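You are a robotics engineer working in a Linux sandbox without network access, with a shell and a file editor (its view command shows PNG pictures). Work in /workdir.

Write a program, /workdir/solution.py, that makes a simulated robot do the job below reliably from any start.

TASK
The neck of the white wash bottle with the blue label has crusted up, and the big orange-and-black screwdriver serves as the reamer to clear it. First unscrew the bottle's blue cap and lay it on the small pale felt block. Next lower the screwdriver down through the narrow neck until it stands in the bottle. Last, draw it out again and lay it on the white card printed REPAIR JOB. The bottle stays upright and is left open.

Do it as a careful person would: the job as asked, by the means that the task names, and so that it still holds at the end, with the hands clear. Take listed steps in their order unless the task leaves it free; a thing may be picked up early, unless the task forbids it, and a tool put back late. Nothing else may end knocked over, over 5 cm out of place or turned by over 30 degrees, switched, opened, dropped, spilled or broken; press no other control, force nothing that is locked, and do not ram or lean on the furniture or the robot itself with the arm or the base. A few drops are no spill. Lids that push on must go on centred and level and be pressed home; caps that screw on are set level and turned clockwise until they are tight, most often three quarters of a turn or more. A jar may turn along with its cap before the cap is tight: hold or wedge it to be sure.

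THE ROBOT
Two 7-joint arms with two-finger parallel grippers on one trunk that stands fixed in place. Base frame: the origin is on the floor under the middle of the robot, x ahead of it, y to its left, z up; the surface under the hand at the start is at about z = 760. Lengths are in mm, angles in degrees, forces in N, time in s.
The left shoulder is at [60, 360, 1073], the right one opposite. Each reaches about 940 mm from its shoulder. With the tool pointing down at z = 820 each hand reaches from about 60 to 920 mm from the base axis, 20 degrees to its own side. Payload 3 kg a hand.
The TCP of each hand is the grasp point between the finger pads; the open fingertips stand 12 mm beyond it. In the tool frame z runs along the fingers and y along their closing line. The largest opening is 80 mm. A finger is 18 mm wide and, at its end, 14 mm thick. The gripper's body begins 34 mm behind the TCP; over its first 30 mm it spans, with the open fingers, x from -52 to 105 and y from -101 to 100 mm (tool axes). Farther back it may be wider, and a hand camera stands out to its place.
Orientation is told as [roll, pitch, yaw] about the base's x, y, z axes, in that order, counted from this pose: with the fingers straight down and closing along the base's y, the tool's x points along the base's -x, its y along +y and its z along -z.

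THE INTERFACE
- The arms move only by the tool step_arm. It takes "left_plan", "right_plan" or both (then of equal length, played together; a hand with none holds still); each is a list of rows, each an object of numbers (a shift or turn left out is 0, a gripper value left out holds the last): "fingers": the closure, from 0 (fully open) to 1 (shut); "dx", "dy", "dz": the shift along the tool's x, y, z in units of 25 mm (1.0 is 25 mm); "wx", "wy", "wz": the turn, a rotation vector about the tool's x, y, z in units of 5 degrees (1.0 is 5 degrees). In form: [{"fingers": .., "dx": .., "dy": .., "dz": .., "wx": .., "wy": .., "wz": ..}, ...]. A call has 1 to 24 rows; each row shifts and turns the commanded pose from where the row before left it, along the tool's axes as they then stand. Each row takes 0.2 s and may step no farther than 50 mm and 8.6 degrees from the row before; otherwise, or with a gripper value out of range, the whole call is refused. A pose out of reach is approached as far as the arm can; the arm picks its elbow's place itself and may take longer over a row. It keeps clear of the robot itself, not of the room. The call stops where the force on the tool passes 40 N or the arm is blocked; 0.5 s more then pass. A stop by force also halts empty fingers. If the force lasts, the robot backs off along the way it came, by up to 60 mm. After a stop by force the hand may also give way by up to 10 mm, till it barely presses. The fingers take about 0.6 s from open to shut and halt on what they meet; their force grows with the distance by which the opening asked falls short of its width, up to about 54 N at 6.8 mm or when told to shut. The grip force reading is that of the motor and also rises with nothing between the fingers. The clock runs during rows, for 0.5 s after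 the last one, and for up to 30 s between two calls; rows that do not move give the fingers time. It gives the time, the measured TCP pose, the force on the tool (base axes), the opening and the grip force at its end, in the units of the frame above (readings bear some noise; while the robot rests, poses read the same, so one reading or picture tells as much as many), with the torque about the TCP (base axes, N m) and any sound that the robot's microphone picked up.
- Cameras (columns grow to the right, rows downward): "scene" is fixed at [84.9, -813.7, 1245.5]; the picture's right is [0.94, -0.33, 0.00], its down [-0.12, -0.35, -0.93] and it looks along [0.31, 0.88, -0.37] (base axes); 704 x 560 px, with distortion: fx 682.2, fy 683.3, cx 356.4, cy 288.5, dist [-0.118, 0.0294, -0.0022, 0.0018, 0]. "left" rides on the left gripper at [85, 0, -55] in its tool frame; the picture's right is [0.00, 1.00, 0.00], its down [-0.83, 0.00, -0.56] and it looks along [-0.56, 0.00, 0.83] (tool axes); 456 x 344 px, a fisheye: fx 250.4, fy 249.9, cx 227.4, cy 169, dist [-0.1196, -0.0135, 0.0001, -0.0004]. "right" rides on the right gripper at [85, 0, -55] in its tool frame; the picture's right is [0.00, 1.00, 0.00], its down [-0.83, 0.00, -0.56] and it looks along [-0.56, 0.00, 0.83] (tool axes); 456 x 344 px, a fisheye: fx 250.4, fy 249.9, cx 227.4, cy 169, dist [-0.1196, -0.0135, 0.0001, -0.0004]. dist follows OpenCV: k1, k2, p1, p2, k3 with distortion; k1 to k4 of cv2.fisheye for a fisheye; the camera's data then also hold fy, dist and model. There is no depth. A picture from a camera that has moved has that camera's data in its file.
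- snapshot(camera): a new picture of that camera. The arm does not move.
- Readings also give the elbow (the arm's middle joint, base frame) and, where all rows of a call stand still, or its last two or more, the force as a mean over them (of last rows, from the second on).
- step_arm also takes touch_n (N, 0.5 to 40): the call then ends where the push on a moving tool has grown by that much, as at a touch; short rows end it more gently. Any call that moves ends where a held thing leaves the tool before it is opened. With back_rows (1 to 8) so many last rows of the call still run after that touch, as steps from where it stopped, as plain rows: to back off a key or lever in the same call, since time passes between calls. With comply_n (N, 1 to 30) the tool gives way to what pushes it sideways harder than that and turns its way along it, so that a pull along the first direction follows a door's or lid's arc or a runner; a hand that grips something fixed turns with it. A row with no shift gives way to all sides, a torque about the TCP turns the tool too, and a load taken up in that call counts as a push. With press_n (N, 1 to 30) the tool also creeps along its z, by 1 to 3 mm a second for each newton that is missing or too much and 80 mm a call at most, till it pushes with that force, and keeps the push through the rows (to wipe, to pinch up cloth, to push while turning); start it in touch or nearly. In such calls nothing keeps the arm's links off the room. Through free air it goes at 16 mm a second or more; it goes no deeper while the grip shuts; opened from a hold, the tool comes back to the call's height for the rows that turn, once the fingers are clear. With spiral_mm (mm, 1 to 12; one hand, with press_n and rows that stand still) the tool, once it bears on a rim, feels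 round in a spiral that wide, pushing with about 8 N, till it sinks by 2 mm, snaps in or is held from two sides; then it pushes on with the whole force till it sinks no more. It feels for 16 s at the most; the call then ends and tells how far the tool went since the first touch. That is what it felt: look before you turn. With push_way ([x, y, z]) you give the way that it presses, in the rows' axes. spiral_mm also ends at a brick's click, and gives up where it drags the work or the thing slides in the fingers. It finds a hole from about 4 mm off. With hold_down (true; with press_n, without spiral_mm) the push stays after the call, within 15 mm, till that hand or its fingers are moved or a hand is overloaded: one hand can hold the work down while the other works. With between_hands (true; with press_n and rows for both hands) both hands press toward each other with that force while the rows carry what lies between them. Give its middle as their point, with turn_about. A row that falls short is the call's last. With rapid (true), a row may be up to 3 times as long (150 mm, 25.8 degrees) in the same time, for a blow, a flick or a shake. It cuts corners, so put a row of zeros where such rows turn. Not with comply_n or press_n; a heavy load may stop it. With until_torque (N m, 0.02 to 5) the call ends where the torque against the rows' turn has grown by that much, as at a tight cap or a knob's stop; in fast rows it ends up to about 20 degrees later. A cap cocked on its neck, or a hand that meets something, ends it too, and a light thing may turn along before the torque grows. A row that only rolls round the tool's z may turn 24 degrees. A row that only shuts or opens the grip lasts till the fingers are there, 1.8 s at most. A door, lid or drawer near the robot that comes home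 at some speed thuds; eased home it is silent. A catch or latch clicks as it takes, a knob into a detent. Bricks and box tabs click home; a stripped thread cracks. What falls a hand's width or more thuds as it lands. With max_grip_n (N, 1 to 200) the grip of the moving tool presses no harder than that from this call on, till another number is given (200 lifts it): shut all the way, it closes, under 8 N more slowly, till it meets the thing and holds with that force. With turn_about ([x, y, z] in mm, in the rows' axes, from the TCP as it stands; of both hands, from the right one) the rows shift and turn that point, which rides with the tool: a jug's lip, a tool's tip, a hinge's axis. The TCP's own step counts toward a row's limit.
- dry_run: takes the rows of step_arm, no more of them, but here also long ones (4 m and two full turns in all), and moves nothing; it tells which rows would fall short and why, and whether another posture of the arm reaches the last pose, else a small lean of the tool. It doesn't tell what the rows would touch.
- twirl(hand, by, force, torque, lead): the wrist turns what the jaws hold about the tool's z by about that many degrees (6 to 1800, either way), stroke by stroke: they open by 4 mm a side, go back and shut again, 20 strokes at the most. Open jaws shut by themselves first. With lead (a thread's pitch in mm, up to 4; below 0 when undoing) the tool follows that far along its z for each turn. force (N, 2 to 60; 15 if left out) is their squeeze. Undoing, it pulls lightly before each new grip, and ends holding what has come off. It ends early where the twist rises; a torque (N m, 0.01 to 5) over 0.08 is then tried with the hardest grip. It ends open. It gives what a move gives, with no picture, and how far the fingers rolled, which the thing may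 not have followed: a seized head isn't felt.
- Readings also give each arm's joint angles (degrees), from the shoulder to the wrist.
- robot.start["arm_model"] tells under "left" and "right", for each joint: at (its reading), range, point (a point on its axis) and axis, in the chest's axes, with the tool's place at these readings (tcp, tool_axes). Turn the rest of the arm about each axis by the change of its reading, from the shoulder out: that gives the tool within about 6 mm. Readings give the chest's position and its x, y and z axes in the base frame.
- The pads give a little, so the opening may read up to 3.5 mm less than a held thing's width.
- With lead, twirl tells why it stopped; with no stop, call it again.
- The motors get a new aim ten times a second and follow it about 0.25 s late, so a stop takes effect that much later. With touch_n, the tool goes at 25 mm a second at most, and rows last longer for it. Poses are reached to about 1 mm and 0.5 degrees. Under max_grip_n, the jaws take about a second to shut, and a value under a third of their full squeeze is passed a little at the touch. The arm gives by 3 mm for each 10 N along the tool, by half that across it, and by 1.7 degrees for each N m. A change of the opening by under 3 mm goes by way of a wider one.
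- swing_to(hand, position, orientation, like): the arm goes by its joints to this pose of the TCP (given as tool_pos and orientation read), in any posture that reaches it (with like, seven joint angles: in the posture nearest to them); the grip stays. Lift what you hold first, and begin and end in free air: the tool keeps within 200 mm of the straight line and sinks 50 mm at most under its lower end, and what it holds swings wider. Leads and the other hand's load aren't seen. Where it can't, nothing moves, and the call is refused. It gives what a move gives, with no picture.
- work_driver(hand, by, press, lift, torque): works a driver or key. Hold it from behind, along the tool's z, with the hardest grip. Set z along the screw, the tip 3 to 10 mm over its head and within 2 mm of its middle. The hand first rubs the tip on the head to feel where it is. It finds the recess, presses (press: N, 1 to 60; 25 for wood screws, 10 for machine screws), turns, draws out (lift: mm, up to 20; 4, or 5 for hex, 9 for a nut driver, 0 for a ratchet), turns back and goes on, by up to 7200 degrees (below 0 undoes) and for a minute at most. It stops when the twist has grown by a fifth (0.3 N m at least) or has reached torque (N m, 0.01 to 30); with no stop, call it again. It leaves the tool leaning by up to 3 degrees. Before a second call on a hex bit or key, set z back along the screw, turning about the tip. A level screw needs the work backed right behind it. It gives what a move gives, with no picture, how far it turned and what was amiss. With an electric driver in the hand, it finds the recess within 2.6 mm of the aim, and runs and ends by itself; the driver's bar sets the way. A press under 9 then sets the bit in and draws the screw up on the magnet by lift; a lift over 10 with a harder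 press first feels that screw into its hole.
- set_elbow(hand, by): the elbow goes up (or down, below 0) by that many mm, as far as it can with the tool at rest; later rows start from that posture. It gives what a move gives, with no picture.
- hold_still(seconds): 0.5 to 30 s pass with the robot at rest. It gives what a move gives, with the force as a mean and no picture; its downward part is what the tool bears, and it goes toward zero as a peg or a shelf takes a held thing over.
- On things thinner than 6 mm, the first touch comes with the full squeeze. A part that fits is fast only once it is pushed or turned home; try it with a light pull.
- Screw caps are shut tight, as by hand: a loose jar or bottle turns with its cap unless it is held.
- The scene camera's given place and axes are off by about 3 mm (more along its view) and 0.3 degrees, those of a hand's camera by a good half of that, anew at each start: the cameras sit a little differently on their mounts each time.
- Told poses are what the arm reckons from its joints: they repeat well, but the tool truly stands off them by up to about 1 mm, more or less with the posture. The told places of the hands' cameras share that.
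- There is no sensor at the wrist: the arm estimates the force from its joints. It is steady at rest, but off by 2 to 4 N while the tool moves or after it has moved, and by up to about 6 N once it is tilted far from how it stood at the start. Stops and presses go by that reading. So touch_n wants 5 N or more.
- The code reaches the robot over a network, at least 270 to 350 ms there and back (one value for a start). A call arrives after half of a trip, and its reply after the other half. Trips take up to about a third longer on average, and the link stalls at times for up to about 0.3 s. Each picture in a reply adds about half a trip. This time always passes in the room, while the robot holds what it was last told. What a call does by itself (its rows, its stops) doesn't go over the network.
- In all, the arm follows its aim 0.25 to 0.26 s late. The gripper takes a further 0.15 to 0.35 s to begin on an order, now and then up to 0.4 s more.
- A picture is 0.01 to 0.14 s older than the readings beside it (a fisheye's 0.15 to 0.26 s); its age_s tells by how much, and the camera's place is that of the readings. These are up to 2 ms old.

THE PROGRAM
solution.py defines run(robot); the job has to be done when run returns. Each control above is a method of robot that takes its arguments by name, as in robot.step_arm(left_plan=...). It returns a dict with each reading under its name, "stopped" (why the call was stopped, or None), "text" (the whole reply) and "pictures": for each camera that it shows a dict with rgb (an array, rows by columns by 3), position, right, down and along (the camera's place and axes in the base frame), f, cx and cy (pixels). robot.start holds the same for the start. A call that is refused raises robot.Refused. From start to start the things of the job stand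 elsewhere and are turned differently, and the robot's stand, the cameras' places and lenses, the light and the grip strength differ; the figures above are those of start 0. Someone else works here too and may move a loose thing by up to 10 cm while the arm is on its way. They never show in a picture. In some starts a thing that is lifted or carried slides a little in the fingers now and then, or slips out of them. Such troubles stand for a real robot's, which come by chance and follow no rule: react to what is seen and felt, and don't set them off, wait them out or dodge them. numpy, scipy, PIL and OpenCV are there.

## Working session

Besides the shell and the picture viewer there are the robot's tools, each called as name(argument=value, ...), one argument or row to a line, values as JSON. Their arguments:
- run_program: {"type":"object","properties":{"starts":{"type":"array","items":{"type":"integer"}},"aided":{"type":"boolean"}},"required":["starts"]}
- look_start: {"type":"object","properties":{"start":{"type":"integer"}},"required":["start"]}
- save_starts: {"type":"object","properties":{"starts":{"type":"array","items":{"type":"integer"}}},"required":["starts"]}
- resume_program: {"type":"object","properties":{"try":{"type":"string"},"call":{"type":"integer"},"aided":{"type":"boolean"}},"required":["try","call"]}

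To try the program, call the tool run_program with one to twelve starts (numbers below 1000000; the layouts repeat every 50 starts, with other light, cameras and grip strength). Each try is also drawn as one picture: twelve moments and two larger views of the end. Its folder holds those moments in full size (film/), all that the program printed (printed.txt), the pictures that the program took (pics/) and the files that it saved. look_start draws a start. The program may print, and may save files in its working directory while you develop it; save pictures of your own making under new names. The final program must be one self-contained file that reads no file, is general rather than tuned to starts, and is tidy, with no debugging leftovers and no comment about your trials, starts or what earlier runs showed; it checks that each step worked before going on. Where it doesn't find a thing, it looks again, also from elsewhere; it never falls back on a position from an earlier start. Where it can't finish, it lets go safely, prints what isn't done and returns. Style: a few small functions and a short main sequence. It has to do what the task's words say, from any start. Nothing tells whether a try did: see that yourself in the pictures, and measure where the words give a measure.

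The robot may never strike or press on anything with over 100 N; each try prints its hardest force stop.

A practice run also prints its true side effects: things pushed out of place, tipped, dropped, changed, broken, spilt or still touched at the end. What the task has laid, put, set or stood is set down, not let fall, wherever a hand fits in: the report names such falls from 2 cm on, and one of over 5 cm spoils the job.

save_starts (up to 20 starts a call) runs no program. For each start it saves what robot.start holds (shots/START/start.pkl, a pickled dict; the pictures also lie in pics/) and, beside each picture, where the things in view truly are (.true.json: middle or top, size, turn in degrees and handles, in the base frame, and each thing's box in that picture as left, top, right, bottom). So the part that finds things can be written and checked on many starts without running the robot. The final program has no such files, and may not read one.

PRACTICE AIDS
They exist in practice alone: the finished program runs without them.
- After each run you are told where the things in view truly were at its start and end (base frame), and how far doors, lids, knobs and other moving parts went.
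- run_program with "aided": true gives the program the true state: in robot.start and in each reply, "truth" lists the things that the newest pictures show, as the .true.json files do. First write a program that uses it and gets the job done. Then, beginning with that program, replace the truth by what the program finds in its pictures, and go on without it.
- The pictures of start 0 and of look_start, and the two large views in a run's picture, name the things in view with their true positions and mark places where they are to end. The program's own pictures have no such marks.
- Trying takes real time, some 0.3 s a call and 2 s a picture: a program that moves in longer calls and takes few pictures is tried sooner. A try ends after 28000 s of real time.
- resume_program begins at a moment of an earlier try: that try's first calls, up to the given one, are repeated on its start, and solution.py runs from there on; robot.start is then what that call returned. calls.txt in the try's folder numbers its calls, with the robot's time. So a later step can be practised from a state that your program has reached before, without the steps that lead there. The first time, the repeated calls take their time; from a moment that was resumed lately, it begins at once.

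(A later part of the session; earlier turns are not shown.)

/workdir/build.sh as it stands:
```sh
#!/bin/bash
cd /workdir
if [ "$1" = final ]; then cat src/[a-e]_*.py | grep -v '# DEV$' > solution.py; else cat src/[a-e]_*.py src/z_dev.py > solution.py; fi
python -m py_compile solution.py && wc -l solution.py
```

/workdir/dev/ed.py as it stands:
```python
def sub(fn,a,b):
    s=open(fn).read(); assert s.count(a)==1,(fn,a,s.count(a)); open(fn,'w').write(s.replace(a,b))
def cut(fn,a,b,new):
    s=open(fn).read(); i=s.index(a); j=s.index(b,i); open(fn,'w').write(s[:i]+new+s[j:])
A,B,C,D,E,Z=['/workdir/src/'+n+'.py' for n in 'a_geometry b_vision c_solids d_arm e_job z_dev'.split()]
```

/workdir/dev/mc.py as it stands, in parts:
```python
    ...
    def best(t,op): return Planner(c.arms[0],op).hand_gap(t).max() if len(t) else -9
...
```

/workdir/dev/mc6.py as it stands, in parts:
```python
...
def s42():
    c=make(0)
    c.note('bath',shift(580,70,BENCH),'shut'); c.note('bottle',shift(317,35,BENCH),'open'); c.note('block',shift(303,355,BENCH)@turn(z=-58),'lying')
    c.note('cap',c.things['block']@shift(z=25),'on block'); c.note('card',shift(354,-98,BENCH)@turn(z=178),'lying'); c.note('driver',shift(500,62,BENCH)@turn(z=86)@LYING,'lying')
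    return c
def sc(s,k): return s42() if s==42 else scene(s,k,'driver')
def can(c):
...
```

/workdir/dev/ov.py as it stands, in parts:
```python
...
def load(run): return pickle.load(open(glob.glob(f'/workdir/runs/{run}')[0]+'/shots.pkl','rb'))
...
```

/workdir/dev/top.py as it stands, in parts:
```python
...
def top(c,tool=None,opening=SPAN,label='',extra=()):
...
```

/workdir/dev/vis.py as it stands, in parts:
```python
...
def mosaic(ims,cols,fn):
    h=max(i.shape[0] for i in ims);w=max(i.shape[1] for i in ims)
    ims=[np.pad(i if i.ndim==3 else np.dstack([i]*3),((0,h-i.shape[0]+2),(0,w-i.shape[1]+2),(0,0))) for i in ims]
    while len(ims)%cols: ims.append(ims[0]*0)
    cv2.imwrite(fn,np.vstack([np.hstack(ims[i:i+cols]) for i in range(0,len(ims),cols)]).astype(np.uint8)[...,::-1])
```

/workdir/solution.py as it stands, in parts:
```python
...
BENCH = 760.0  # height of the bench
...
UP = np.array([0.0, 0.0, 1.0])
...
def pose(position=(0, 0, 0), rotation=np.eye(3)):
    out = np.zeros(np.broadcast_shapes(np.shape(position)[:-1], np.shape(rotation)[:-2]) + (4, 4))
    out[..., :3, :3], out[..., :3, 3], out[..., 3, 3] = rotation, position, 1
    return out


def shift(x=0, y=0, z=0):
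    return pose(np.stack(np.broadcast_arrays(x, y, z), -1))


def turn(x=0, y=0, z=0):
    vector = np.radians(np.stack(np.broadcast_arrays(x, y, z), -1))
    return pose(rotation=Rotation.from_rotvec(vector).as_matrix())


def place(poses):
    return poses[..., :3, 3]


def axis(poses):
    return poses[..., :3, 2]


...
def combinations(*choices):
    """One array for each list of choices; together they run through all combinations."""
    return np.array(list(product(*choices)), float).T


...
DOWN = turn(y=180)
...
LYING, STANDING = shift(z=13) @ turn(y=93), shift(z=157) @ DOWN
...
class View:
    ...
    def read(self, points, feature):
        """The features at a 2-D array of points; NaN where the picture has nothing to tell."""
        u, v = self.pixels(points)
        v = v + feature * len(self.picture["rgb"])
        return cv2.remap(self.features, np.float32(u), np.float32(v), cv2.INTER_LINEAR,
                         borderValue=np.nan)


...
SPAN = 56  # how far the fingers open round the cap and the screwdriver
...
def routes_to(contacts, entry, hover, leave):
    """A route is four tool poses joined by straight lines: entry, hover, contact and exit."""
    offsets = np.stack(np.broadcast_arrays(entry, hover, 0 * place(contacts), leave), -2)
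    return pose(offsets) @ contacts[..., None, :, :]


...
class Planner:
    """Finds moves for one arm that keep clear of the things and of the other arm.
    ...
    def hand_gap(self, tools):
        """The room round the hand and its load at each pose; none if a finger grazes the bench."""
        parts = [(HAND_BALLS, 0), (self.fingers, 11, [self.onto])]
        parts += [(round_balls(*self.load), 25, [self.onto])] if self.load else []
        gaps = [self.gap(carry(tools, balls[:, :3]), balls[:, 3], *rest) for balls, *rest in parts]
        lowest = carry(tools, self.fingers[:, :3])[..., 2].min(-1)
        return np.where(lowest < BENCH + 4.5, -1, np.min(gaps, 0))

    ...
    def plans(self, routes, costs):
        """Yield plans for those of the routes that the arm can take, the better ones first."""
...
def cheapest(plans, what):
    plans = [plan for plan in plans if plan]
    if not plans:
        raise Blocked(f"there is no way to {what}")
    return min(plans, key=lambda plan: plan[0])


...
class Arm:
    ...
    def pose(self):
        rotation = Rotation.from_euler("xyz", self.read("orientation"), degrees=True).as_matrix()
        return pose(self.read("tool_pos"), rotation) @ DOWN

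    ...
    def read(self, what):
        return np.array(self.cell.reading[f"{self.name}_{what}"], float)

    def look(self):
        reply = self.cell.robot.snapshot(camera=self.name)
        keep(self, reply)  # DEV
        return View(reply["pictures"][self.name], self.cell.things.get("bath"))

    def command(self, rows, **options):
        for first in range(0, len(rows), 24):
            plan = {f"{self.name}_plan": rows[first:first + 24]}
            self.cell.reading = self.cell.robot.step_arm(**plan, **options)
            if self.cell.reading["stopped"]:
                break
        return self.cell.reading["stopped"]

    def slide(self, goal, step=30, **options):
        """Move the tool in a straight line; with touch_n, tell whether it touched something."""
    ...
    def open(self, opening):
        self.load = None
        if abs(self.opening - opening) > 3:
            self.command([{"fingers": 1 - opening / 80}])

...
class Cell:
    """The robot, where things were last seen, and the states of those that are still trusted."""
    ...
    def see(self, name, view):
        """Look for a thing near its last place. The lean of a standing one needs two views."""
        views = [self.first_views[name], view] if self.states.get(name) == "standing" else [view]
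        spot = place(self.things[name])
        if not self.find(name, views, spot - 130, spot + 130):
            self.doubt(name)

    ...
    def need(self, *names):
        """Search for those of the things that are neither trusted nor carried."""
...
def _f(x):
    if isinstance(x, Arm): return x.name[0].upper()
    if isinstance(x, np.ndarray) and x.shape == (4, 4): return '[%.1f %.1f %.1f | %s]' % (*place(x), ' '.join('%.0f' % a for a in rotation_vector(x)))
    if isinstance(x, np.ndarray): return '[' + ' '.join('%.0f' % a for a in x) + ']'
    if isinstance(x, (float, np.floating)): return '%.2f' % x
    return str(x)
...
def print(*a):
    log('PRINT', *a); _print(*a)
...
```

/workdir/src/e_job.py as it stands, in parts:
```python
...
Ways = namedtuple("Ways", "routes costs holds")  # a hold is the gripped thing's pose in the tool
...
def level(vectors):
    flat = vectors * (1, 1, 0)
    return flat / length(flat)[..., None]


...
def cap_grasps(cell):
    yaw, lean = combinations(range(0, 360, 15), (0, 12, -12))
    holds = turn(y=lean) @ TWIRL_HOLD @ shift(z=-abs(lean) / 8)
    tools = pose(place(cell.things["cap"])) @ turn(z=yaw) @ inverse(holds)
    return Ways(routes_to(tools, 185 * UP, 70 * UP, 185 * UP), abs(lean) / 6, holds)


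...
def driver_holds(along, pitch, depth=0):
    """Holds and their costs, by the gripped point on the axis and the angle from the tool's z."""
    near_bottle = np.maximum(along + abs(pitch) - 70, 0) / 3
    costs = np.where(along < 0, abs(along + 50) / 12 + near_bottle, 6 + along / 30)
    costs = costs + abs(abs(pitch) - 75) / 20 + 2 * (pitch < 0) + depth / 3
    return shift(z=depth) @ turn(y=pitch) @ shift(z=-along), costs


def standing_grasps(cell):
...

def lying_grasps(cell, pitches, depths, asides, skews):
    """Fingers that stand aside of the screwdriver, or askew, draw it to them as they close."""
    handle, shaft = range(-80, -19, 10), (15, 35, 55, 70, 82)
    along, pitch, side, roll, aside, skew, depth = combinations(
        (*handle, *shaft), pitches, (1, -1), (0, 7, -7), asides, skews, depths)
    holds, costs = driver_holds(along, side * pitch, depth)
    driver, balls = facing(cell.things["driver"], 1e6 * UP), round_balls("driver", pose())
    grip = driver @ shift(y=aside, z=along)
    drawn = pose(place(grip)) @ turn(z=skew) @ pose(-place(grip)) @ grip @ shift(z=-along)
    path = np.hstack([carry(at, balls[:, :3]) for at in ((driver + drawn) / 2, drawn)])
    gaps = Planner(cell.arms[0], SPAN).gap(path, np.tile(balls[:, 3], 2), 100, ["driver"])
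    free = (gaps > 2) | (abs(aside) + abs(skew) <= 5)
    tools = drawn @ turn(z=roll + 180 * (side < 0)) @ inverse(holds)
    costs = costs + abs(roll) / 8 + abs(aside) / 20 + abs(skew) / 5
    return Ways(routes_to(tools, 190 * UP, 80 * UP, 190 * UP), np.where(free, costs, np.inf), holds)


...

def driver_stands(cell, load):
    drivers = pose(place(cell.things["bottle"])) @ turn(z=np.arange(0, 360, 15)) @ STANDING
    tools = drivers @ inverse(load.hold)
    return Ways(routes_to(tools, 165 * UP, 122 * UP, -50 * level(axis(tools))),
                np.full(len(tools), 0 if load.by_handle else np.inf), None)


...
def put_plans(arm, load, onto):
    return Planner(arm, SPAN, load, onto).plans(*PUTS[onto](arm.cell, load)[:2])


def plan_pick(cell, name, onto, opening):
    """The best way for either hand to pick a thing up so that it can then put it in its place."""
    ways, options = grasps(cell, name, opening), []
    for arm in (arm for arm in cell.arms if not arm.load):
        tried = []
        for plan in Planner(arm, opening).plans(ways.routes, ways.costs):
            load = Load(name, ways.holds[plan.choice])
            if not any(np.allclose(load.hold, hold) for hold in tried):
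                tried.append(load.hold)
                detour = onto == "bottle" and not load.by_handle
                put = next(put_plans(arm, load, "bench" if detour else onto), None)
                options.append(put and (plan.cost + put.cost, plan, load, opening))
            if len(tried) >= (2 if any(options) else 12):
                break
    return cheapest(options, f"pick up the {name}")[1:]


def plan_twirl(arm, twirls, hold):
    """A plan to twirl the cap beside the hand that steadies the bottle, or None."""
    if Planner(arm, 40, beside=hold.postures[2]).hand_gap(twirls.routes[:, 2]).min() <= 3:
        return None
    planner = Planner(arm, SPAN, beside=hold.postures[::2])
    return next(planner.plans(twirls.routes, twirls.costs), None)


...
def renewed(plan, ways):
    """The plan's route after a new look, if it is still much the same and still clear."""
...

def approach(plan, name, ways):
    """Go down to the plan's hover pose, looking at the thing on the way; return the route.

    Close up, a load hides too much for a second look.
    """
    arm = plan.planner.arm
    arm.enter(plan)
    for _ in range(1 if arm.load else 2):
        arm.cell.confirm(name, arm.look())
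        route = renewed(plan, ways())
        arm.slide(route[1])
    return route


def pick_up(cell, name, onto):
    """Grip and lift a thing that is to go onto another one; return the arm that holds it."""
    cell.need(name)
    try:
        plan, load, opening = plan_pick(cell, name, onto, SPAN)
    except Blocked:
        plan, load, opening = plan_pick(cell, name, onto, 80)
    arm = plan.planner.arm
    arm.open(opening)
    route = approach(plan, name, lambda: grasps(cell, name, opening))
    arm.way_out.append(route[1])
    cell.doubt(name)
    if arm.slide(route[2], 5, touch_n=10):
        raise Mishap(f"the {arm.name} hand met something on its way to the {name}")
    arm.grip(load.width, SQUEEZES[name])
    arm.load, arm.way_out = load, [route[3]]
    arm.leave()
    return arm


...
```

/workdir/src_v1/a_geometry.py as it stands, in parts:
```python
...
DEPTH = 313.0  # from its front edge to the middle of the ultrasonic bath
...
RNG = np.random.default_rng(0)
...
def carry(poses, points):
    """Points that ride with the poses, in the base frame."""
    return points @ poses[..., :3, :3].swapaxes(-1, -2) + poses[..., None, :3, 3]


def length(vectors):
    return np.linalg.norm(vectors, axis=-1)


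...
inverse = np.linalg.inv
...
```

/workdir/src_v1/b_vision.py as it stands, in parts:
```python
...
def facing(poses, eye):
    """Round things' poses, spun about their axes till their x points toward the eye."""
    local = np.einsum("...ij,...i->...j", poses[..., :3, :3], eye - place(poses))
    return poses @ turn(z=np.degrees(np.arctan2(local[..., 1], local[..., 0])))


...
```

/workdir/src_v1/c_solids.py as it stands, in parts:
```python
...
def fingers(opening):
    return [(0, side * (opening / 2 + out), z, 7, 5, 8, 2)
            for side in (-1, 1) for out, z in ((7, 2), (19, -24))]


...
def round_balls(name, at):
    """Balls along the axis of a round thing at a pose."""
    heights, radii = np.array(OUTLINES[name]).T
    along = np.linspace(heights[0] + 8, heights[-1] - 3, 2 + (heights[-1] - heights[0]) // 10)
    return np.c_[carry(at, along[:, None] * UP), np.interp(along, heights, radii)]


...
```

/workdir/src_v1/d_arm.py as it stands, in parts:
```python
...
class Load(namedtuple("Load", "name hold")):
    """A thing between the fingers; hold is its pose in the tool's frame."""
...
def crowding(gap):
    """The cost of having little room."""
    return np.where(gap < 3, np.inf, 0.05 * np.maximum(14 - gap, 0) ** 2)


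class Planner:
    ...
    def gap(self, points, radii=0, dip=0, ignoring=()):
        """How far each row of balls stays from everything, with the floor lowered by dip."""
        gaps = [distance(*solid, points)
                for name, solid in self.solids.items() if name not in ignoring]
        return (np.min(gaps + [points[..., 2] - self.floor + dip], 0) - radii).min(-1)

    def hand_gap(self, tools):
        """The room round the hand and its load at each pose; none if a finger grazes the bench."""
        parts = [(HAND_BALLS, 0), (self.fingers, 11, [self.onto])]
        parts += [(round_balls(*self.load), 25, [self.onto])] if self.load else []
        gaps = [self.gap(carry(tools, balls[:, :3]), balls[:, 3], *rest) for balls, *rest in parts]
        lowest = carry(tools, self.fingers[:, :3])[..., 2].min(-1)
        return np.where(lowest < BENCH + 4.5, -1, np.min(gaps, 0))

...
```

```bash
cd /workdir; cp src_v1/e_job.py src/e_job.py; ./build.sh; cat > dev/seed42.txt <<'EOF'

_init = Cell.__init__
def _seeded(self, robot):
    _init(self, robot)
    block = shift(303, 355, BENCH) @ turn(z=-58)
    self.things.update(bath=shift(580, 70, BENCH), bottle=shift(317, 35, BENCH), block=block, cap=block @ shift(z=25),
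                       card=shift(354, -98, BENCH) @ turn(z=178), driver=shift(500, 62, BENCH) @ turn(z=86) @ LYING)
    self.states.update(bath='shut', bottle='open', block='lying', cap='on block', card='lying')
Cell.__init__ = _seeded
EOF
cat > dev/drag_test.txt <<'EOF'

def drags(cell):
    driver = cell.things["driver"]
    along, side, tilt, behind = combinations((22, 35, 50), (0, 180), (22, 26), (0, 3))
    bearing = np.degrees(np.arctan2(*axis(driver)[1::-1]))
    frames = pose(place(driver) + np.outer(along, axis(driver))) @ turn(z=bearing - 90 + side)
    tools = frames @ shift(x=behind, z=3) @ turn(y=-tilt) @ DOWN @ shift(x=-9, z=-12)
    return Ways(routes_to(tools, 190 * UP, 60 * UP, -40 * frames[:, :3, 0]), along / 30 + (3 - behind) / 3, None)

def _run(robot):
    cell = Cell(robot)
    cell.need("driver")
    w = drags(cell)
    print(np.round(Planner(cell.arms[0], 0, onto="driver").hand_gap(w.routes[:, 2])))
    plan = cheapest([next(Planner(arm, 0, onto="driver").plans(w.routes, w.costs), None) for arm in cell.arms], "drag")
    arm = plan.planner.arm
    print(plan.choice, _f(cell.things["driver"]))
    route = approach(plan, "driver", lambda: drags(cell))
    arm.open(0)
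    arm.slide(shift(z=6) @ route[2], 5, touch_n=8)
    print('touch', arm.slide(shift(z=-6) @ route[2], 1.2, touch_n=5), _f(arm.pose), _f(route[2]), arm.read("wrist_force"))
    arm.look()
    step = (place(route[3]) - place(route[2])) @ arm.pose[:3, :3] / 25 / 10
    for k in range(2):
        print(arm.command([dict(zip(("dx", "dy", "dz"), map(float, step)))] * 5, press_n=7, push_way=(-UP @ arm.pose[:3, :3]).tolist()), _f(arm.pose), arm.read("wrist_force"))
        arm.look()
    arm.slide(shift(z=150) @ arm.pose)
    arm.open(SPAN)
    cell.see("driver", arm.look())
    print(_f(cell.things["driver"]), axis(cell.things["driver"]))
EOF
cat dev/seed42.txt dev/drag_test.txt >> solution.py; python - <<'EOF'
import sys; sys.path.insert(0,'/workdir/dev')
from mc6 import *
c=s42(); w=S.drags(c)
print(np.round(Planner(c.arms[0],0,onto='driver').hand_gap(w.routes[:,2]),1)); print(f(w.routes[0,2]), w.routes[0,2][:3,:3].round(2), w.routes[0,3][:3,3])
EOF
```

```text
1352 solution.py
[-12.  -15.   -6.6  -9.6 -57.6 -59.3 -59.8 -58.1 -12.9 -15.9  -7.5 -10.5
 -56.7 -59.7 -60.5 -59.  -14.  -17.   -8.6 -11.6 -56.1 -58.7 -60.5 -60.1]
[505.4 83.6 789.3 | 6 158 -1] [[-0.92  0.07  0.37]
 [ 0.06  1.   -0.03]
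 [-0.37  0.   -0.93]] [465.46997592  86.4380724  789.34627456]
```

```bash
cd /workdir; ./build.sh; cd dev; cat > t2.py <<'EOF'
from mc6 import *
def one(a):
    cell=sc(*a)
    driver, planner = cell.things["driver"], Planner(cell.arms[0], 80, onto="driver")
    ahead, balls = level(axis(driver)), round_balls("driver", driver)
    grips = lying_grasps(cell, range(51,112,20), [2,6], (0,18,-18,27,-27), [0]).routes[:, 2]
    grips=grips[carry(grips,planner.fingers[:,:3])[...,2].min(-1)>=BENCH+4.5]
    o=f'{str(a):9}'
    p0=Planner(cell.arms[0],0,onto='driver')
    for far in range(-120,121,20):
        path = np.vstack([balls[:, :3] + share * far * ahead for share in (0.5, 1)])
        free = planner.gap(path, np.tile(balls[:, 3], 2), 100, ["driver"]) > 2
        end=1 if far>=0 else -1
        yaw,tilt,aside,h=combinations((0,180,8,-8,172,188),range(-28,29,7),(0,5,-5),(0,8) if end>0 else (0,))
        yaw += np.degrees(np.arctan2(ahead[0], -ahead[1]))
        tips = pose(place(driver) - 124*end*ahead - 6 * UP) @ turn(z=yaw)
        tools = tips @ shift(x=aside,z=h) @ turn(y=tilt) @ DOWN @ shift(z=-12)
        g=np.min([p0.hand_gap(pose(s*(far+8*end)*ahead)@tools) for s in (0,.5,1)],0).max()
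        o+=f'{planner.hand_gap(pose(far * ahead) @ grips).max():4.0f}' if far==0 or (free and g>=3) else '   .' if free else '   *'
    return o+f'  {len(grips)}'
if __name__=='__main__':
    A=[a for a,r in pickle.load(open('bad.pkl','rb'))]
    with Pool(2) as p: print('\n'.join(p.map(one,A,1)))
EOF
time python t2.py
```

```text
1352 solution.py
(42, 0)     *   *   *   *   *   7  -3  -9  -9  11   *   *   *  710
(1, 0)      .   .   .  10  11  -1 -11  -4  14  10  10  10   .  710
(1, 10)     .   .   .   9  10   1  -2  -4  14  12  12  12   .  710
(1, 22)     .   .   .   9   8  -0  -8  -1  11   6   6   .   .  710
(2, 2)      *   *   *   5   4  -2 -17   2   9   8   8   6  13  710
(3, 1)      *   *   *   .  -5 -17  -1   7   3   3   3   6   7  710
(3, 4)      .   .   .   .   .   .   1 -16   3   8   5   5   3  710
(3, 11)     .   .   .   .   .   4   3   1   9   5   5   4  10  710
(4, 8)      *   *   *   7  -1  -9 -10   9  14   .   .   .   .  710
(4, 19)     *   *   *   5  -1 -10  -9  11  15   .   .   .   *  710
(5, 22)     *   .   .   .   3  -1 -14   5  10  10  10   2   .  710
(7, 3)      4   9   9   9   9  -0  -4   .   .   .   .   .   .  710
(7, 8)      *   *   *  10   9  -1 -11   .   .   .   .   .   .  710
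(9, 13)     .   .   .   .   .  -4 -12   7   7   7   7   5   7  710
(9, 17)     .   .   .   .   0 -14  -2   7   4   4   4   8   8  710
(12, 12)   -8  -8  -8  -8  -8 -11 -10   .   .   .   .   *   *  710
(12, 14)    *   *   *  -6 -10 -18 -14   .   .   .   .   .   .  710
(12, 18)    *  -6  -5  -5  -6  -9  -5   .   .   .   .   .   *  710
(16, 3)     *   *   *   .  -3  -8  -8  12  14  14   .   .   .  710
(16, 22)    .   .   8   9   4   0 -17   3   8   8   .   .   .  710
(17, 1)     *   *   *   .   . -10  -9   .   .   *   *   *   *  710
(17, 23)    *   6   6   7   7   5  -8  -8   .   .   .   .   .  710
(18, 11)    *   .   .   .   .   . -12  -8   *   *   *   *   *  710
(18, 21)    .   .   .   .   .   .  -7   *   *   *   *   *   *  710
(21, 12)    .   .   .   .   . -19 -14   .   .   .   .   .   *  710
(22, 6)     .   .   .   .   . -24 -18   .   .   .   .   .   .  710
(22, 10)    *   *   * -21 -22 -27 -14   .   .   .   .   .   .  710
(26, 8)     *   *   *   *  -5  -6  -7   .   .   .   .   .   .  710
(26, 11)    *   *   *   *   *   *  -9   .   .   .   .   .   .  710
(26, 13)    *   *   *   *   *  -7  -7   .   .   .   .   *   *  710
(26, 14)    *   *   *   *  -8 -11 -12   .   .   .   .   .   .  710
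(26, 17)    *   *   *   *   . -14 -19   .   *   *   *   *   *  710
(31, 6)     *   *   *   *  -5 -10  -9   .   .   .   .   .   *  710
(31, 8)     *   *   *   *   *  -5 -10   .   .   .   .   .   .  710
(33, 5)     *   *   .   .   .   .  -8  10   *   *   *   *   *  710
real	0m33.688s
user	1m4.236s
sys	0m1.565s
```

```bash
cd /workdir; cat > /tmp/e1.py <<'EOF'
import sys; sys.path.insert(0,'/workdir/dev')
from ed import *
sub(E,'''def driver_stands(cell, load):''','''def nudges():
    """Pushes on the screwdriver's ends and on its shaft, in its frame on the bench.

    Each is: where the fingertips start, how far they go, and how the screwdriver moves.
    """
    for side, far in product((1, -1), (20, 40, 60, 80)):
        yield (-124 * side, 0, 0), ((far + 8) * side, 0, 0), shift(far * side)
        for along in (30, 60, 88):
            swing = shift(-80) @ turn(z=side * np.degrees(far / (along + 80))) @ shift(80)
            yield (along, -21 * side, 0), (0, (far + 5) * side, 0), swing


def driver_nudges(cell):
    """Ways for shut fingers to push the screwdriver to where a hand has more room to take it."""
    planner, lying = Planner(cell.arms[0], 80, onto="driver"), cell.things["driver"]
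    frame = facing(lying, 1e6 * UP) @ turn(z=180) @ inverse(LYING)
    grips = lying_grasps(cell, range(51, 112, 20), [2], (0, 22, -22), [0]).routes[:, 2]
    balls = round_balls("driver", lying)
    yaw, tilt = combinations(range(0, 360, 10), range(-26, 27, 13))
    hands = shift(z=4 + abs(tilt) / 8) @ turn(z=yaw) @ turn(y=tilt) @ DOWN @ shift(z=-12)
    routes, costs = [], []
    for start, stroke, motion in nudges():
        motion = frame @ motion @ inverse(frame)
        path = np.vstack([carry(at, balls[:, :3]) for at in ((pose() + motion) / 2, motion)])
        free = (planner.gap(path, np.tile(balls[:, 3], 2), 100, ["driver"]) > 0
                and path[:, 0].min() > cell.things["bath"][0, 3] - DEPTH + 25)
        room = planner.hand_gap(motion @ grips).max() if free else 0
        routes.append(routes_to(frame @ pose(start) @ hands, 190 * UP, 80 * UP, frame[:3, :3] @ stroke))
        costs.append(crowding(room) + length(stroke) / 40 + abs(tilt) / 30)
    return Ways(np.vstack(routes), np.hstack(costs), None)


def driver_stands(cell, load):''')
EOF
python /tmp/e1.py; ./build.sh; cat > dev/mc7.py <<'EOF'
from mc6 import *
def one(a):
    c=sc(*a); o=str(a); t0=time.time(); w=driver_nudges(c); o+=f' t{time.time()-t0:.1f} n{np.isfinite(w.costs).sum()}'
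    ps=[next(Planner(arm,0,onto='driver').plans(w.routes,w.costs),None) for arm in c.arms]; o+=f' t{time.time()-t0:.1f}'
    if not any(ps): return o+' !!nopush',top(c,label=o)
    p=cheapest(ps,''); N=list(nudges()); st,sk,mo=N[p.choice//(len(w.costs)//len(N))]
    frame = facing(c.things['driver'], 1e6 * UP) @ turn(z=180) @ inverse(LYING)
    new=frame@mo@inverse(frame)@c.things['driver']
    im=top(c,p.route[2],0,str(a),[new]); c.things['driver']=new
    return o+f' {d(p)} {st[:2]} {sk[:2]} tilt{np.degrees(np.arccos(min(1,-p.route[2,2,2]))):.0f} z{frame[2,3]:.0f},{frame[2,2]:.2f} -> {can(c)}',im
if __name__=='__main__':
    A=[a for a,r in pickle.load(open('bad.pkl','rb'))]
    with Pool(2) as p: R=p.map(one,A,1)
    for o,_ in R: print(o)
    vis.mosaic([im for o,im in sorted(R,key=lambda r:'!!' not in r[0])][:20],5,'/workdir/dev/o.png')
EOF
cd dev; time python mc7.py
```

```text
1384 solution.py
(42, 0) t2.1 n360 t2.4 !!nopush
(1, 0) t3.1 n1080 t4.1 L c7.7 g8 (124, 0) (-48, 0) tilt13 z760,1.00 -> (56, np.int64(13))
(1, 10) t2.9 n1440 t3.9 L c7.8 g10 (124, 0) (-48, 0) tilt13 z760,1.00 -> (56, np.int64(21))
(1, 22) t3.3 n1260 t4.5 L c8.7 g6 (124, 0) (-48, 0) tilt13 z760,1.00 -> (56, np.int64(9))
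(2, 2) t2.7 n180 t3.0 L c13.6 g7 (124, 0) (-68, 0) tilt26 z760,1.00 -> (80, np.int64(8))
(3, 1) t2.9 n0 t2.9 !!nopush
(3, 4) t2.9 n1260 t4.3 !!nopush
(3, 11) t3.3 n1800 t5.0 !!nopush
(4, 8) t2.6 n360 t2.9 L c13.4 g6 (124, 0) (-68, 0) tilt26 z760,1.00 -> (0, np.int64(5))
(4, 19) t3.1 n360 t3.6 L c11.1 g14 (124, 0) (-68, 0) tilt26 z760,1.00 -> (80, np.int64(8))
(5, 22) t2.9 n900 t3.8 !!nopush
(7, 3) t3.0 n540 t3.7 R c8.2 g8 (124, 0) (-48, 0) tilt26 z760,1.00 -> (56, np.int64(10))
(7, 8) t2.9 n360 t3.4 R c7.1 g13 (124, 0) (-48, 0) tilt26 z760,1.00 -> (80, np.int64(8))
(9, 13) t2.9 n540 t3.1 !!nopush
(9, 17) t2.8 n540 t3.1 !!nopush
(12, 12) t2.9 n0 t2.9 !!nopush
(12, 14) t2.4 n0 t2.4 !!nopush
(12, 18) t2.8 n0 t2.9 !!nopush
(16, 3) t2.4 n360 t2.7 !!nopush
(16, 22) t2.6 n540 t3.0 !!nopush
(17, 1) t2.5 n0 t2.6 !!nopush
(17, 23) t3.1 n720 t3.8 L c6.8 g15 (124, 0) (-48, 0) tilt13 z760,1.00 -> (80, np.int64(9))
(18, 11) t2.5 n540 t2.7 !!nopush
(18, 21) t2.0 n360 t2.2 !!nopush
(21, 12) t2.8 n0 t2.9 !!nopush
(22, 6) t2.7 n180 t2.8 !!nopush
(22, 10) t2.5 n0 t2.6 !!nopush
(26, 8) t2.5 n540 t2.8 !!nopush
(26, 11) t2.3 n540 t2.6 L c11.3 g3 (30, -21) (0, 85) tilt26 z760,1.00 -> (56, np.int64(38))
(26, 13) t2.3 n540 t2.5 !!nopush
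(26, 14) t2.5 n540 t2.9 R c10.9 g3 (30, -21) (0, 85) tilt26 z760,1.00 -> (56, np.int64(41))
(26, 17) t2.1 n180 t2.2 !!nopush
(31, 6) t2.6 n360 t3.0 !!nopush
(31, 8) t2.9 n720 t3.8 !!nopush
(33, 5) t2.1 n360 t2.2 !!nopush
real	1m0.328s
user	1m54.555s
sys	0m3.275s
```

```bash
cd /workdir/dev; cat > t3.py <<'EOF'
from mc6 import *
def ev(cell,X,side):
    along,pitch,roll,aside,skew,depth=X.T
    holds, costs = driver_holds(along, side * pitch, depth)
    driver, balls = facing(cell.things["driver"], 1e6 * UP), round_balls("driver", pose())
    grip = driver @ shift(y=aside, z=along)
    drawn = pose(place(grip)) @ turn(z=skew) @ pose(-place(grip)) @ grip @ shift(z=-along)
    path = np.hstack([carry(at, balls[:, :3]) for at in ((driver + drawn) / 2, drawn)])
    gaps = Planner(cell.arms[0], SPAN).gap(path, np.tile(balls[:, 3], 2), 100, ["driver"])
    tools = drawn @ turn(z=roll + 180 * (side < 0)) @ inverse(holds)
    pl=Planner(cell.arms[0],80)
    low=carry(tools,pl.fingers[:,:3])[...,2].min(-1)>=BENCH+4.5
    ok=low&(gaps>2)&((along<-15)|(along>10)); g=np.full(len(X),-99.); i=np.flatnonzero(ok)
    for j in np.array_split(i,len(i)//500+1):
        if len(j): g[j]=pl.hand_gap(tools[j])
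    return g
def one(a):
    cell=sc(*a); o=f'{str(a):9}'; rng=np.random.default_rng(0)
    for K in (30,50,70):
        lo=np.array([-92,41,-10,-33,-K,2]); hi=np.array([92,121,10,33,K,8]); best=(-99,)
        for side in (1,-1):
            X=rng.uniform(lo,hi,(12000,6)); g=ev(cell,X,side); n=(g>=3).sum()
            for s in (.08,.04,.02):
                top=X[np.argsort(-g)[:20]]; X=np.vstack([top,np.clip(np.repeat(top,25,0)+rng.normal(0,s,(500,6))*(hi-lo),lo,hi)]); g=ev(cell,X,side)
            if g.max()>best[0]: best=(g.max(),side,X[g.argmax()],n)
        o+=f' | {best[0]:4.1f} s{best[1]} {f(best[2])} n{best[3]}'
    return o
if __name__=='__main__':
    A=[a for a,r in pickle.load(open('bad.pkl','rb')) if r[1]<2]
    with Pool(2) as p: print('\n'.join(p.map(one,A,1)))
EOF
time python t3.py
```

```text
(42, 0)   |  8.8 s1 [-92 74 -10 -16 -7 8] n1 |  7.9 s-1 [-92 75 -7 -10 -7 7] n0 |  7.9 s1 [-92 75 -4 -17 -6 8] n1
(2, 2)    | 12.9 s-1 [91 96 0 -16 5 8] n0 |  8.7 s-1 [85 103 0 -17 4 8] n0 | -0.0 s1 [-92 63 5 -26 -17 6] n0
(5, 22)   | 11.6 s1 [-92 58 9 13 22 8] n1 | 10.6 s-1 [-91 59 5 14 21 8] n1 |  9.9 s-1 [-92 62 3 15 21 8] n0
(9, 17)   |  9.5 s1 [52 91 0 -22 22 5] n2 | 10.6 s1 [56 90 -1 -20 22 8] n0 |  9.8 s-1 [83 90 -1 3 6 8] n0
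(17, 23)  |  5.9 s1 [-92 74 4 17 -6 6] n0 |  5.8 s1 [-92 73 4 16 -5 5] n0 |  5.8 s-1 [-92 74 4 17 -6 5] n0
(18, 21)  |  7.1 s1 [58 95 1 27 -14 8] n0 |  5.8 s1 [59 93 -1 29 -15 7] n0 |  6.8 s-1 [61 97 2 28 -11 7] n0
(26, 11)  |  0.7 s1 [-62 72 -8 -19 -19 8] n0 |  3.4 s-1 [48 61 -1 -12 -50 8] n0 |  4.7 s-1 [-27 106 -4 -33 70 7] n0
(31, 6)   | 11.1 s-1 [90 99 0 -12 2 8] n0 |  7.9 s-1 [76 106 0 -8 5 8] n1 |  4.4 s1 [-92 74 -1 -21 -28 5] n0
(31, 8)   | 10.5 s1 [-92 75 -10 -14 -22 8] n0 | 10.5 s1 [-92 75 -10 -15 -22 8] n0 |  9.1 s-1 [-92 76 -6 -17 -22 4] n0
real	0m20.149s
user	0m35.191s
sys	0m0.844s
```

```bash
cd /workdir; cp src_v1/e_job.py src/e_job.py; cat > /tmp/e1.py <<'EOF'
import sys; sys.path.insert(0,'/workdir/dev')
from ed import *
cut(E,'def lying_grasps(','def driver_stands(','''def lying_grasps(cell, grips):
    """Fingers that stand aside of the screwdriver, or askew, draw it to them as they close."""
    along, pitch, roll, aside, skew, depth = grips
    holds, costs = driver_holds(along, pitch, depth)
    driver, balls = facing(cell.things["driver"], 1e6 * UP), round_balls("driver", pose())
    grip = driver @ shift(y=aside, z=along)
    drawn = pose(place(grip)) @ turn(z=skew) @ pose(-place(grip)) @ grip @ shift(z=-along)
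    path = np.hstack([carry(at, balls[:, :3]) for at in ((driver + drawn) / 2, drawn)])
    gaps = Planner(cell.arms[0], SPAN).gap(path, np.tile(balls[:, 3], 2), 100, ["driver"])
    fine = ((gaps > 2) | (abs(aside) + abs(skew) <= 5)) & (abs(along) >= 15)
    tools = drawn @ turn(z=roll + 180 * (pitch < 0)) @ inverse(holds)
    costs = costs + abs(roll) / 8 + abs(aside) / 20 + abs(skew) / 5
    return Ways(routes_to(tools, 190 * UP, 80 * UP, 190 * UP), np.where(fine, costs, np.inf), holds)


def tight_grips(cell):
    """Grips for wide open fingers in a tight place: drawn by chance, then bettered step by step."""
    low, high = np.array([(-88, -121, -10, -30, -30, 2), (88, 121, 10, 30, 30, 8)])
    planner = Planner(cell.arms[0], 80)

    def costs(grips):
        ways = lying_grasps(cell, grips.T)
        return ways.costs - 2 * np.minimum(planner.hand_gap(ways.routes[:, 2]), 12)

    draws = RNG.uniform(low, high, (150, 120, 6))
    for spread in np.geomspace(0.1, 0.015, 10):
        best = np.take_along_axis(draws, np.argmin([*map(costs, draws)], 0)[None, :, None], 0)
        draws = best + RNG.normal(0, spread, (12, 120, 6)) * (high - low) * (1, 0.4, 1, 1, 1, 1)
        draws = np.vstack([best, np.clip(draws, low, high)])
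    return best[0].T


def grasps(cell, name):
    """Yield openings of the fingers, the usual one first, each with its ways to take a thing."""
    if name == "cap":
        yield SPAN, lambda: cap_grasps(cell)
    elif cell.states[name] == "standing":
        yield SPAN, lambda: standing_grasps(cell)
    else:
        plain = combinations((*range(-80, -19, 10), 15, 35, 55, 70, 82),
                             (*range(41, 122, 10), *range(-121, -40, 10)),
                             (0, 7, -7), (0, 5, -5), [0], (2, 6))
        yield SPAN, lambda: lying_grasps(cell, plain)
        tight = tight_grips(cell)
        yield 80, lambda: lying_grasps(cell, tight)


''')
cut(E,'def plan_pick(','def plan_twirl(','''def plan_pick(cell, name, onto):
    """The best way for either hand to pick a thing up so that it can then put it in its place."""
    for opening, make_ways in grasps(cell, name):
        ways, options = make_ways(), []
        for arm in (arm for arm in cell.arms if not arm.load):
            tried = []
            for plan in Planner(arm, opening).plans(ways.routes, ways.costs):
                load = Load(name, ways.holds[plan.choice])
                if not any(np.allclose(load.hold, hold) for hold in tried):
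                    tried.append(load.hold)
                    detour = onto == "bottle" and not load.by_handle
                    put = next(put_plans(arm, load, "bench" if detour else onto), None)
                    options.append(put and (plan.cost + put.cost, plan, load, opening, make_ways))
                if len(tried) >= (2 if any(options) else 12):
                    break
        if any(options):
            break
    return cheapest(options, f"pick up the {name}")[1:]


''')
sub(E,'''    try:
        plan, load, opening = plan_pick(cell, name, onto, SPAN)
    except Blocked:
        plan, load, opening = plan_pick(cell, name, onto, 80)
''','''    plan, load, opening, make_ways = plan_pick(cell, name, onto)
''')
sub(E,'approach(plan, name, lambda: grasps(cell, name, opening))','approach(plan, name, make_ways)')
sub(E,'def approach(plan, name, ways):','def approach(plan, name, make_ways):')
sub(E,'route = renewed(plan, ways())','route = renewed(plan, make_ways())')
sub(D,'np.where(lowest < BENCH + 4.5, -1, np.min(gaps, 0))','np.where(lowest < BENCH + 4.5, -99, np.min(gaps, 0))')
EOF
python /tmp/e1.py; ./build.sh; cat > dev/mc8.py <<'EOF'
from mc6 import *
def one(a):
    c=sc(*a); o=f'{str(a):9}'; t0=time.time(); g=tight_grips(c); o+=f' t{time.time()-t0:.0f}'
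    w=lying_grasps(c,g); gap=Planner(c.arms[0],80).hand_gap(w.routes[:,2]); o+=f' n{((gap>=3)&np.isfinite(w.costs)).sum():3d} max{gap.max():.0f}'
    S.tight_grips=lambda cell:g
    try: p,load,op,_=plan_pick(c,'driver','bottle')
    except Blocked: return o+' !!stuck',top(c,label=str(a)+' stuck')
    finally: S.tight_grips=tight_grips
    return o+f' open{op} {d(p)} {f(g[:,p.choice]) if op==80 else ""} t{time.time()-t0:.0f}',top(c,p.route[2],op,str(a),[p.route[2]@load.hold])
if __name__=='__main__':
    A=[a for a,r in pickle.load(open('bad.pkl','rb'))]
    with Pool(2) as p: R=p.map(one,A,1)
    for o,_ in R: print(o)
    vis.mosaic([im for o,im in sorted(R,key=lambda r:'!!' not in r[0])][:20],5,'/workdir/dev/o.png')
EOF
cd dev; time python mc8.py
```

```text
1371 solution.py
(42, 0)   t6 n 74 max7 open80 L c12.1 g6 [-88 74 -3 -18 -9 2] t9
(1, 0)    t7 n 59 max8 open80 L c13.9 g7 [-88 64 -3 -17 -17 2] t10
(1, 10)   t6 n 78 max11 open80 L c12.3 g8 [-88 67 -2 -14 -17 2] t9
(1, 22)   t6 n 63 max13 open80 L c14.7 g6 [-86 65 0 -15 -19 4] t9
(2, 2)    t6 n  1 max12 open80 L c17.6 g12 [88 95 -0 -23 9 7] t8
(3, 1)    t6 n 10 max12 open80 L c15.3 g11 [88 88 -1 -6 -1 8] t10
(3, 4)    t6 n 78 max8 open80 L c12.1 g6 [-88 65 -3 -16 -9 2] t8
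(3, 11)   t6 n 55 max11 open80 L c12.9 g10 [-88 65 -4 -11 -22 3] t8
(4, 8)    t6 n 10 max12 open80 L c16.4 g12 [88 93 0 -22 4 8] t9
(4, 19)   t6 n 11 max13 open80 L c15.6 g12 [88 94 0 -20 1 7] t10
(5, 22)   t5 n 61 max10 open80 R c14.4 g7 [-88 56 2 16 21 2] t8
(7, 3)    t5 n  2 max3 open80 L c16.4 g3 [-88 58 1 -15 -5 8] t7
(7, 8)    t6 n  1 max3 open80 L c25.3 g3 [59 116 -0 -29 14 8] t8
(9, 13)   t6 n 26 max9 open80 L c17.8 g3 [-88 55 -2 -22 -18 4] t8
(9, 17)   t5 n 22 max10 open80 L c18.5 g5 [-88 48 -5 -20 -22 5] t8
(12, 12)  t5 n  2 max7 open80 L c21.0 g5 [87 100 -0 0 12 8] t9
(12, 14)  t6 n  8 max13 open80 L c15.8 g11 [88 99 -0 -6 1 8] t9
(12, 18)  t6 n  8 max12 open80 R c23.4 g8 [73 -99 0 -22 23 7] t9
(16, 3)   t6 n 12 max13 open80 L c16.3 g13 [83 94 -0 -11 6 8] t9
(16, 22)  t6 n  6 max12 open80 L c18.4 g4 [-87 54 -6 -19 -17 7] t9
(17, 1)   t6 n 10 max13 open80 L c16.4 g12 [84 92 -0 -25 5 7] t9
(17, 23)  t6 n 21 max4 open80 L c14.4 g4 [-88 74 1 17 -9 2] t8
(18, 11)  t6 n  1 max6 open80 L c23.9 g6 [84 -97 -0 29 -13 7] t8
(18, 21)  t6 n 14 max7 open80 R c20.1 g7 [64 91 0 27 -15 7] t10
(21, 12)  t6 n  6 max13 open80 L c16.4 g12 [88 94 0 -22 3 8] t9
(22, 6)   t6 n  7 max13 open80 R c17.9 g12 [88 98 0 -17 4 8] t10
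(22, 10)  t6 n  9 max13 open80 L c17.8 g13 [88 -100 0 -8 1 8] t10
(26, 8)   t6 n 12 max13 open80 L c16.9 g4 [-88 73 -4 -20 -19 4] t9
(26, 11)  t6 n  0 max0 !!stuck
(26, 13)  t6 n 11 max11 open80 L c16.5 g4 [-88 77 -5 -21 -16 4] t8
(26, 14)  t6 n  4 max13 open80 L c18.8 g10 [81 100 -1 -11 14 8] t9
(26, 17)  t6 n  7 max14 open80 L c18.0 g12 [88 94 1 -20 12 8] t9
(31, 6)   t6 n  2 max10 open80 R c20.3 g10 [85 -99 -0 -10 5 8] t9
(31, 8)   t6 n 83 max8 open80 L c14.2 g7 [-88 75 -0 -17 -22 3] t8
(33, 5)   t6 n  7 max13 open80 L c17.4 g11 [72 100 -0 -25 7 8] t9
real	2m38.820s
user	5m4.362s
sys	0m2.610s
```

run_program(
  starts=[42,126,59],
  aided=true,
)

```text
start 42: the program ran to its end; ended at 306 s after 136 calls; force stops 0; side effects: none; picture: runs/031_start42/film.png
truly, at the start (base frame, mm): board wash bottle middle [316.0, 35.0, 839.0], turned 10.0 degrees; felt polishing block middle [303.0, 355.0, 772.0], turned -58.0 degrees; cross screwdriver middle [434.0, 137.0, 775.0], turned 89.0 degrees; wash bottle top [316.0, 35.0, 764.0], turned 10.0 degrees; index card middle [354.0, -98.0, 761.0], turned 178.0 degrees; blue screen heater middle [580.0, -200.0, 800.0], turned 90.0 degrees; screen heater key middle [504.0, -230.0, 788.0], slid to -0.0 (shut 0.0, open 2.0); curing box lid middle [580.0, 340.0, 836.0], turned to -0.0 degrees (shut 0.0, open 105.0); mics drawer middle [727.0, -443.0, 944.0], slid to 0.0 (shut 0.0, open 95.0); ultrasonic bath lid middle [579.0, 70.0, 883.0], turned to -0.0 degrees (shut 0.0, open 105.0); blue screen heater plug middle [823.0, -200.0, 860.0], turned -90.0 degrees; cracked screen middle [415.0, -230.0, 768.0], turned 94.0 degrees; curing box key middle [516.0, 310.0, 785.0], slid to -0.0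 (shut 0.0, open 2.0); red broken phone middle [415.0, -230.0, 763.0], turned 94.0 degrees; white UV curing box middle [580.0, 340.0, 794.0], turned 90.0 degrees; cameras drawer middle [727.0, -443.0, 866.0], slid to 0.0 (shut 0.0, open 95.0)
truly, at the end (base frame, mm): board wash bottle middle [317.0, 34.0, 839.0], turned 10.0 degrees; felt polishing block middle [303.0, 355.0, 772.0], turned -58.0 degrees; cross screwdriver middle [368.0, -91.0, 775.0], turned 30.0 degrees; wash bottle top [317.0, 34.0, 764.0], turned 10.0 degrees; index card middle [353.0, -97.0, 761.0], turned 178.0 degrees; mics drawer middle [727.0, -443.0, 944.0], slid to 0.0 (shut 0.0, open 95.0); ports drawer middle [727.0, -526.0, 944.0], slid to 0.0 (shut 0.0, open 95.0)
truly, parts that move: screen heater key slides from 0 (shut) to 2 (open) mm: -0 at the start, -0 to -0 on the way, -0 at the end; curing box lid turns from 0 (shut) to 105 (open) degrees: -0 at the start, -0 to -0 on the way, -0 at the end; mics drawer slides from 0 (shut) to 95 (open) mm: 0 at the start, 0 to 0 on the way, 0 at the end; ultrasonic bath lid turns from 0 (shut) to 105 (open) degrees: -0 at the start, -0 to -0 on the way, -0 at the end; curing box key slides from 0 (shut) to 2 (open) mm: -0 at the start, -0 to -0 on the way, -0 at the end; cameras drawer slides from 0 (shut) to 95 (open) mm: 0 at the start, 0 to 0 on the way, 0 at the end; ultrasonic bath key slides from 0 (shut) to 2 (open) mm: -0 at the start, -0 to -0 on the way, -0 at the end; ports drawer slides from 0 (shut) to 95 (open) mm: 0 at the start, 0 to 0 on the way, 0 at the end
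While trying to stand the screwdriver in the bottle: the driver slipped out of the right hand.
While trying to stand the screwdriver in the bottle: the driver slipped out of the left hand.
Done.

start 126: the program ran to its end; ended at 363 s after 174 calls; force stops 0; side effects: none; picture: runs/031_start126/film.png
truly, at the start (base frame, mm): board wash bottle middle [493.0, -88.0, 839.0], turned 42.0 degrees; felt polishing block middle [345.0, 156.0, 772.0], turned 46.0 degrees; cross screwdriver middle [493.0, 137.0, 775.0], turned 84.0 degrees; wash bottle top [493.0, -88.0, 764.0], turned 42.0 degrees; index card middle [378.0, 23.0, 761.0], turned 77.0 degrees; ultrasonic bath lid middle [629.0, 70.0, 883.0], turned to -0.0 degrees (shut 0.0, open 105.0); blue bottle cap middle [493.0, -88.0, 913.0], turned 42.0 degrees; steel ultrasonic bath middle [630.0, 70.0, 820.0], turned 90.0 degrees; curing box lid middle [630.0, 340.0, 836.0], turned to -0.0 degrees (shut 0.0, open 105.0); ultrasonic bath key middle [576.0, 40.0, 787.0], slid to -0.0 (shut 0.0, open 2.0); curing box key middle [566.0, 310.0, 785.0], slid to -0.0 (shut 0.0, open 2.0); white UV curing box middle [630.0, 340.0, 794.0], turned 90.0 degrees; screen heater key middle [554.0, -230.0, 788.0], slid to -0.0 (shut 0.0, open 2.0); blue screen heater middle [630.0, -200.0, 800.0], turned 90.0 degrees; cracked screen middle [465.0, -230.0, 768.0], turned 94.0 degrees; red broken phone middle [465.0, -230.0, 763.0], turned 94.0 degrees
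truly, at the end (base frame, mm): board wash bottle middle [492.0, -87.0, 839.0], turned 44.0 degrees; felt polishing block middle [345.0, 156.0, 772.0], turned 46.0 degrees; cross screwdriver middle [378.0, 9.0, 778.0], turned -101.0 degrees; wash bottle top [492.0, -87.0, 764.0], turned 44.0 degrees; index card middle [379.0, 22.0, 761.0], turned 77.0 degrees
truly, parts that move: ultrasonic bath lid turns from 0 (shut) to 105 (open) degrees: -0 at the start, -0 to -0 on the way, -0 at the end; curing box lid turns from 0 (shut) to 105 (open) degrees: -0 at the start, -0 to -0 on the way, -0 at the end; ultrasonic bath key slides from 0 (shut) to 2 (open) mm: -0 at the start, -0 to -0 on the way, -0 at the end; curing box key slides from 0 (shut) to 2 (open) mm: -0 at the start, -0 to -0 on the way, -0 at the end; screen heater key slides from 0 (shut) to 2 (open) mm: -0 at the start, -0 to -0 on the way, -0 at the end; battery charger key slides from 0 (shut) to 2 (open) mm: -0 at the start, -0 to -0 on the way, -0 at the end; mics drawer slides from 0 (shut) to 95 (open) mm: 0 at the start, 0 to 0 on the way, 0 at the end; top bench drawer slides from 0 (shut) to 360 (open) mm: 0 at the start, 0 to 0 on the way, 0 at the end
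While trying to stand the screwdriver in the bottle: the driver slipped out of the left hand.
While trying to stand the screwdriver in the bottle: the driver did not come to rest where it should.
Done.

start 59: the program ran to its end; ended at 225 s after 104 calls; force stops 0; side effects: none; picture: runs/031_start59/film.png
truly, at the start (base frame, mm): board wash bottle middle [398.0, 203.0, 839.0], turned 136.0 degrees; felt polishing block middle [376.0, 384.0, 772.0], turned -122.0 degrees; cross screwdriver middle [470.0, 150.0, 775.0], turned 90.0 degrees; wash bottle top [398.0, 203.0, 764.0], turned 136.0 degrees; index card middle [461.0, -60.0, 761.0], turned -176.0 degrees; ultrasonic bath lid middle [629.0, 70.0, 883.0], turned to -0.0 degrees (shut 0.0, open 105.0); blue bottle cap middle [398.0, 203.0, 913.0], turned 136.0 degrees; ultrasonic bath key middle [576.0, 40.0, 787.0], slid to -0.0 (shut 0.0, open 2.0); steel ultrasonic bath middle [630.0, 70.0, 820.0], turned 90.0 degrees; curing box lid middle [630.0, 340.0, 836.0], turned to -0.0 degrees (shut 0.0, open 105.0); blue screen heater middle [630.0, -200.0, 800.0], turned 90.0 degrees; clear glass guard middle [475.0, 350.0, 769.0], turned 87.0 degrees; gold phone middle [475.0, 350.0, 764.0], turned 87.0 degrees; screen heater key middle [554.0, -230.0, 788.0], slid to -0.0 (shut 0.0, open 2.0); curing box key middle [566.0, 310.0, 785.0], slid to -0.0 (shut 0.0, open 2.0); toothbrush middle [490.0, 550.0, 768.0], turned 90.0 degrees
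truly, at the end (base frame, mm): board wash bottle middle [398.0, 206.0, 839.0], turned 144.0 degrees; felt polishing block middle [376.0, 384.0, 772.0], turned -122.0 degrees; cross screwdriver middle [478.0, -62.0, 774.0], turned 0.0 degrees; wash bottle top [398.0, 206.0, 764.0], turned 144.0 degrees; index card middle [461.0, -60.0, 761.0], turned -176.0 degrees
truly, parts that move: ultrasonic bath lid turns from 0 (shut) to 105 (open) degrees: -0 at the start, -0 to -0 on the way, -0 at the end; ultrasonic bath key slides from 0 (shut) to 2 (open) mm: -0 at the start, -0 to -0 on the way, -0 at the end; curing box lid turns from 0 (shut) to 105 (open) degrees: -0 at the start, -0 to -0 on the way, -0 at the end; screen heater key slides from 0 (shut) to 2 (open) mm: -0 at the start, -0 to -0 on the way, -0 at the end; curing box key slides from 0 (shut) to 2 (open) mm: -0 at the start, -0 to -0 on the way, -0 at the end; battery charger key slides from 0 (shut) to 2 (open) mm: -0 at the start, -0 to -0 on the way, -0 at the end; mics drawer slides from 0 (shut) to 95 (open) mm: 0 at the start, 0 to 0 on the way, 0 at the end; cameras drawer slides from 0 (shut) to 95 (open) mm: 0 at the start, 0 to 0 on the way, 0 at the end
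Done.
```

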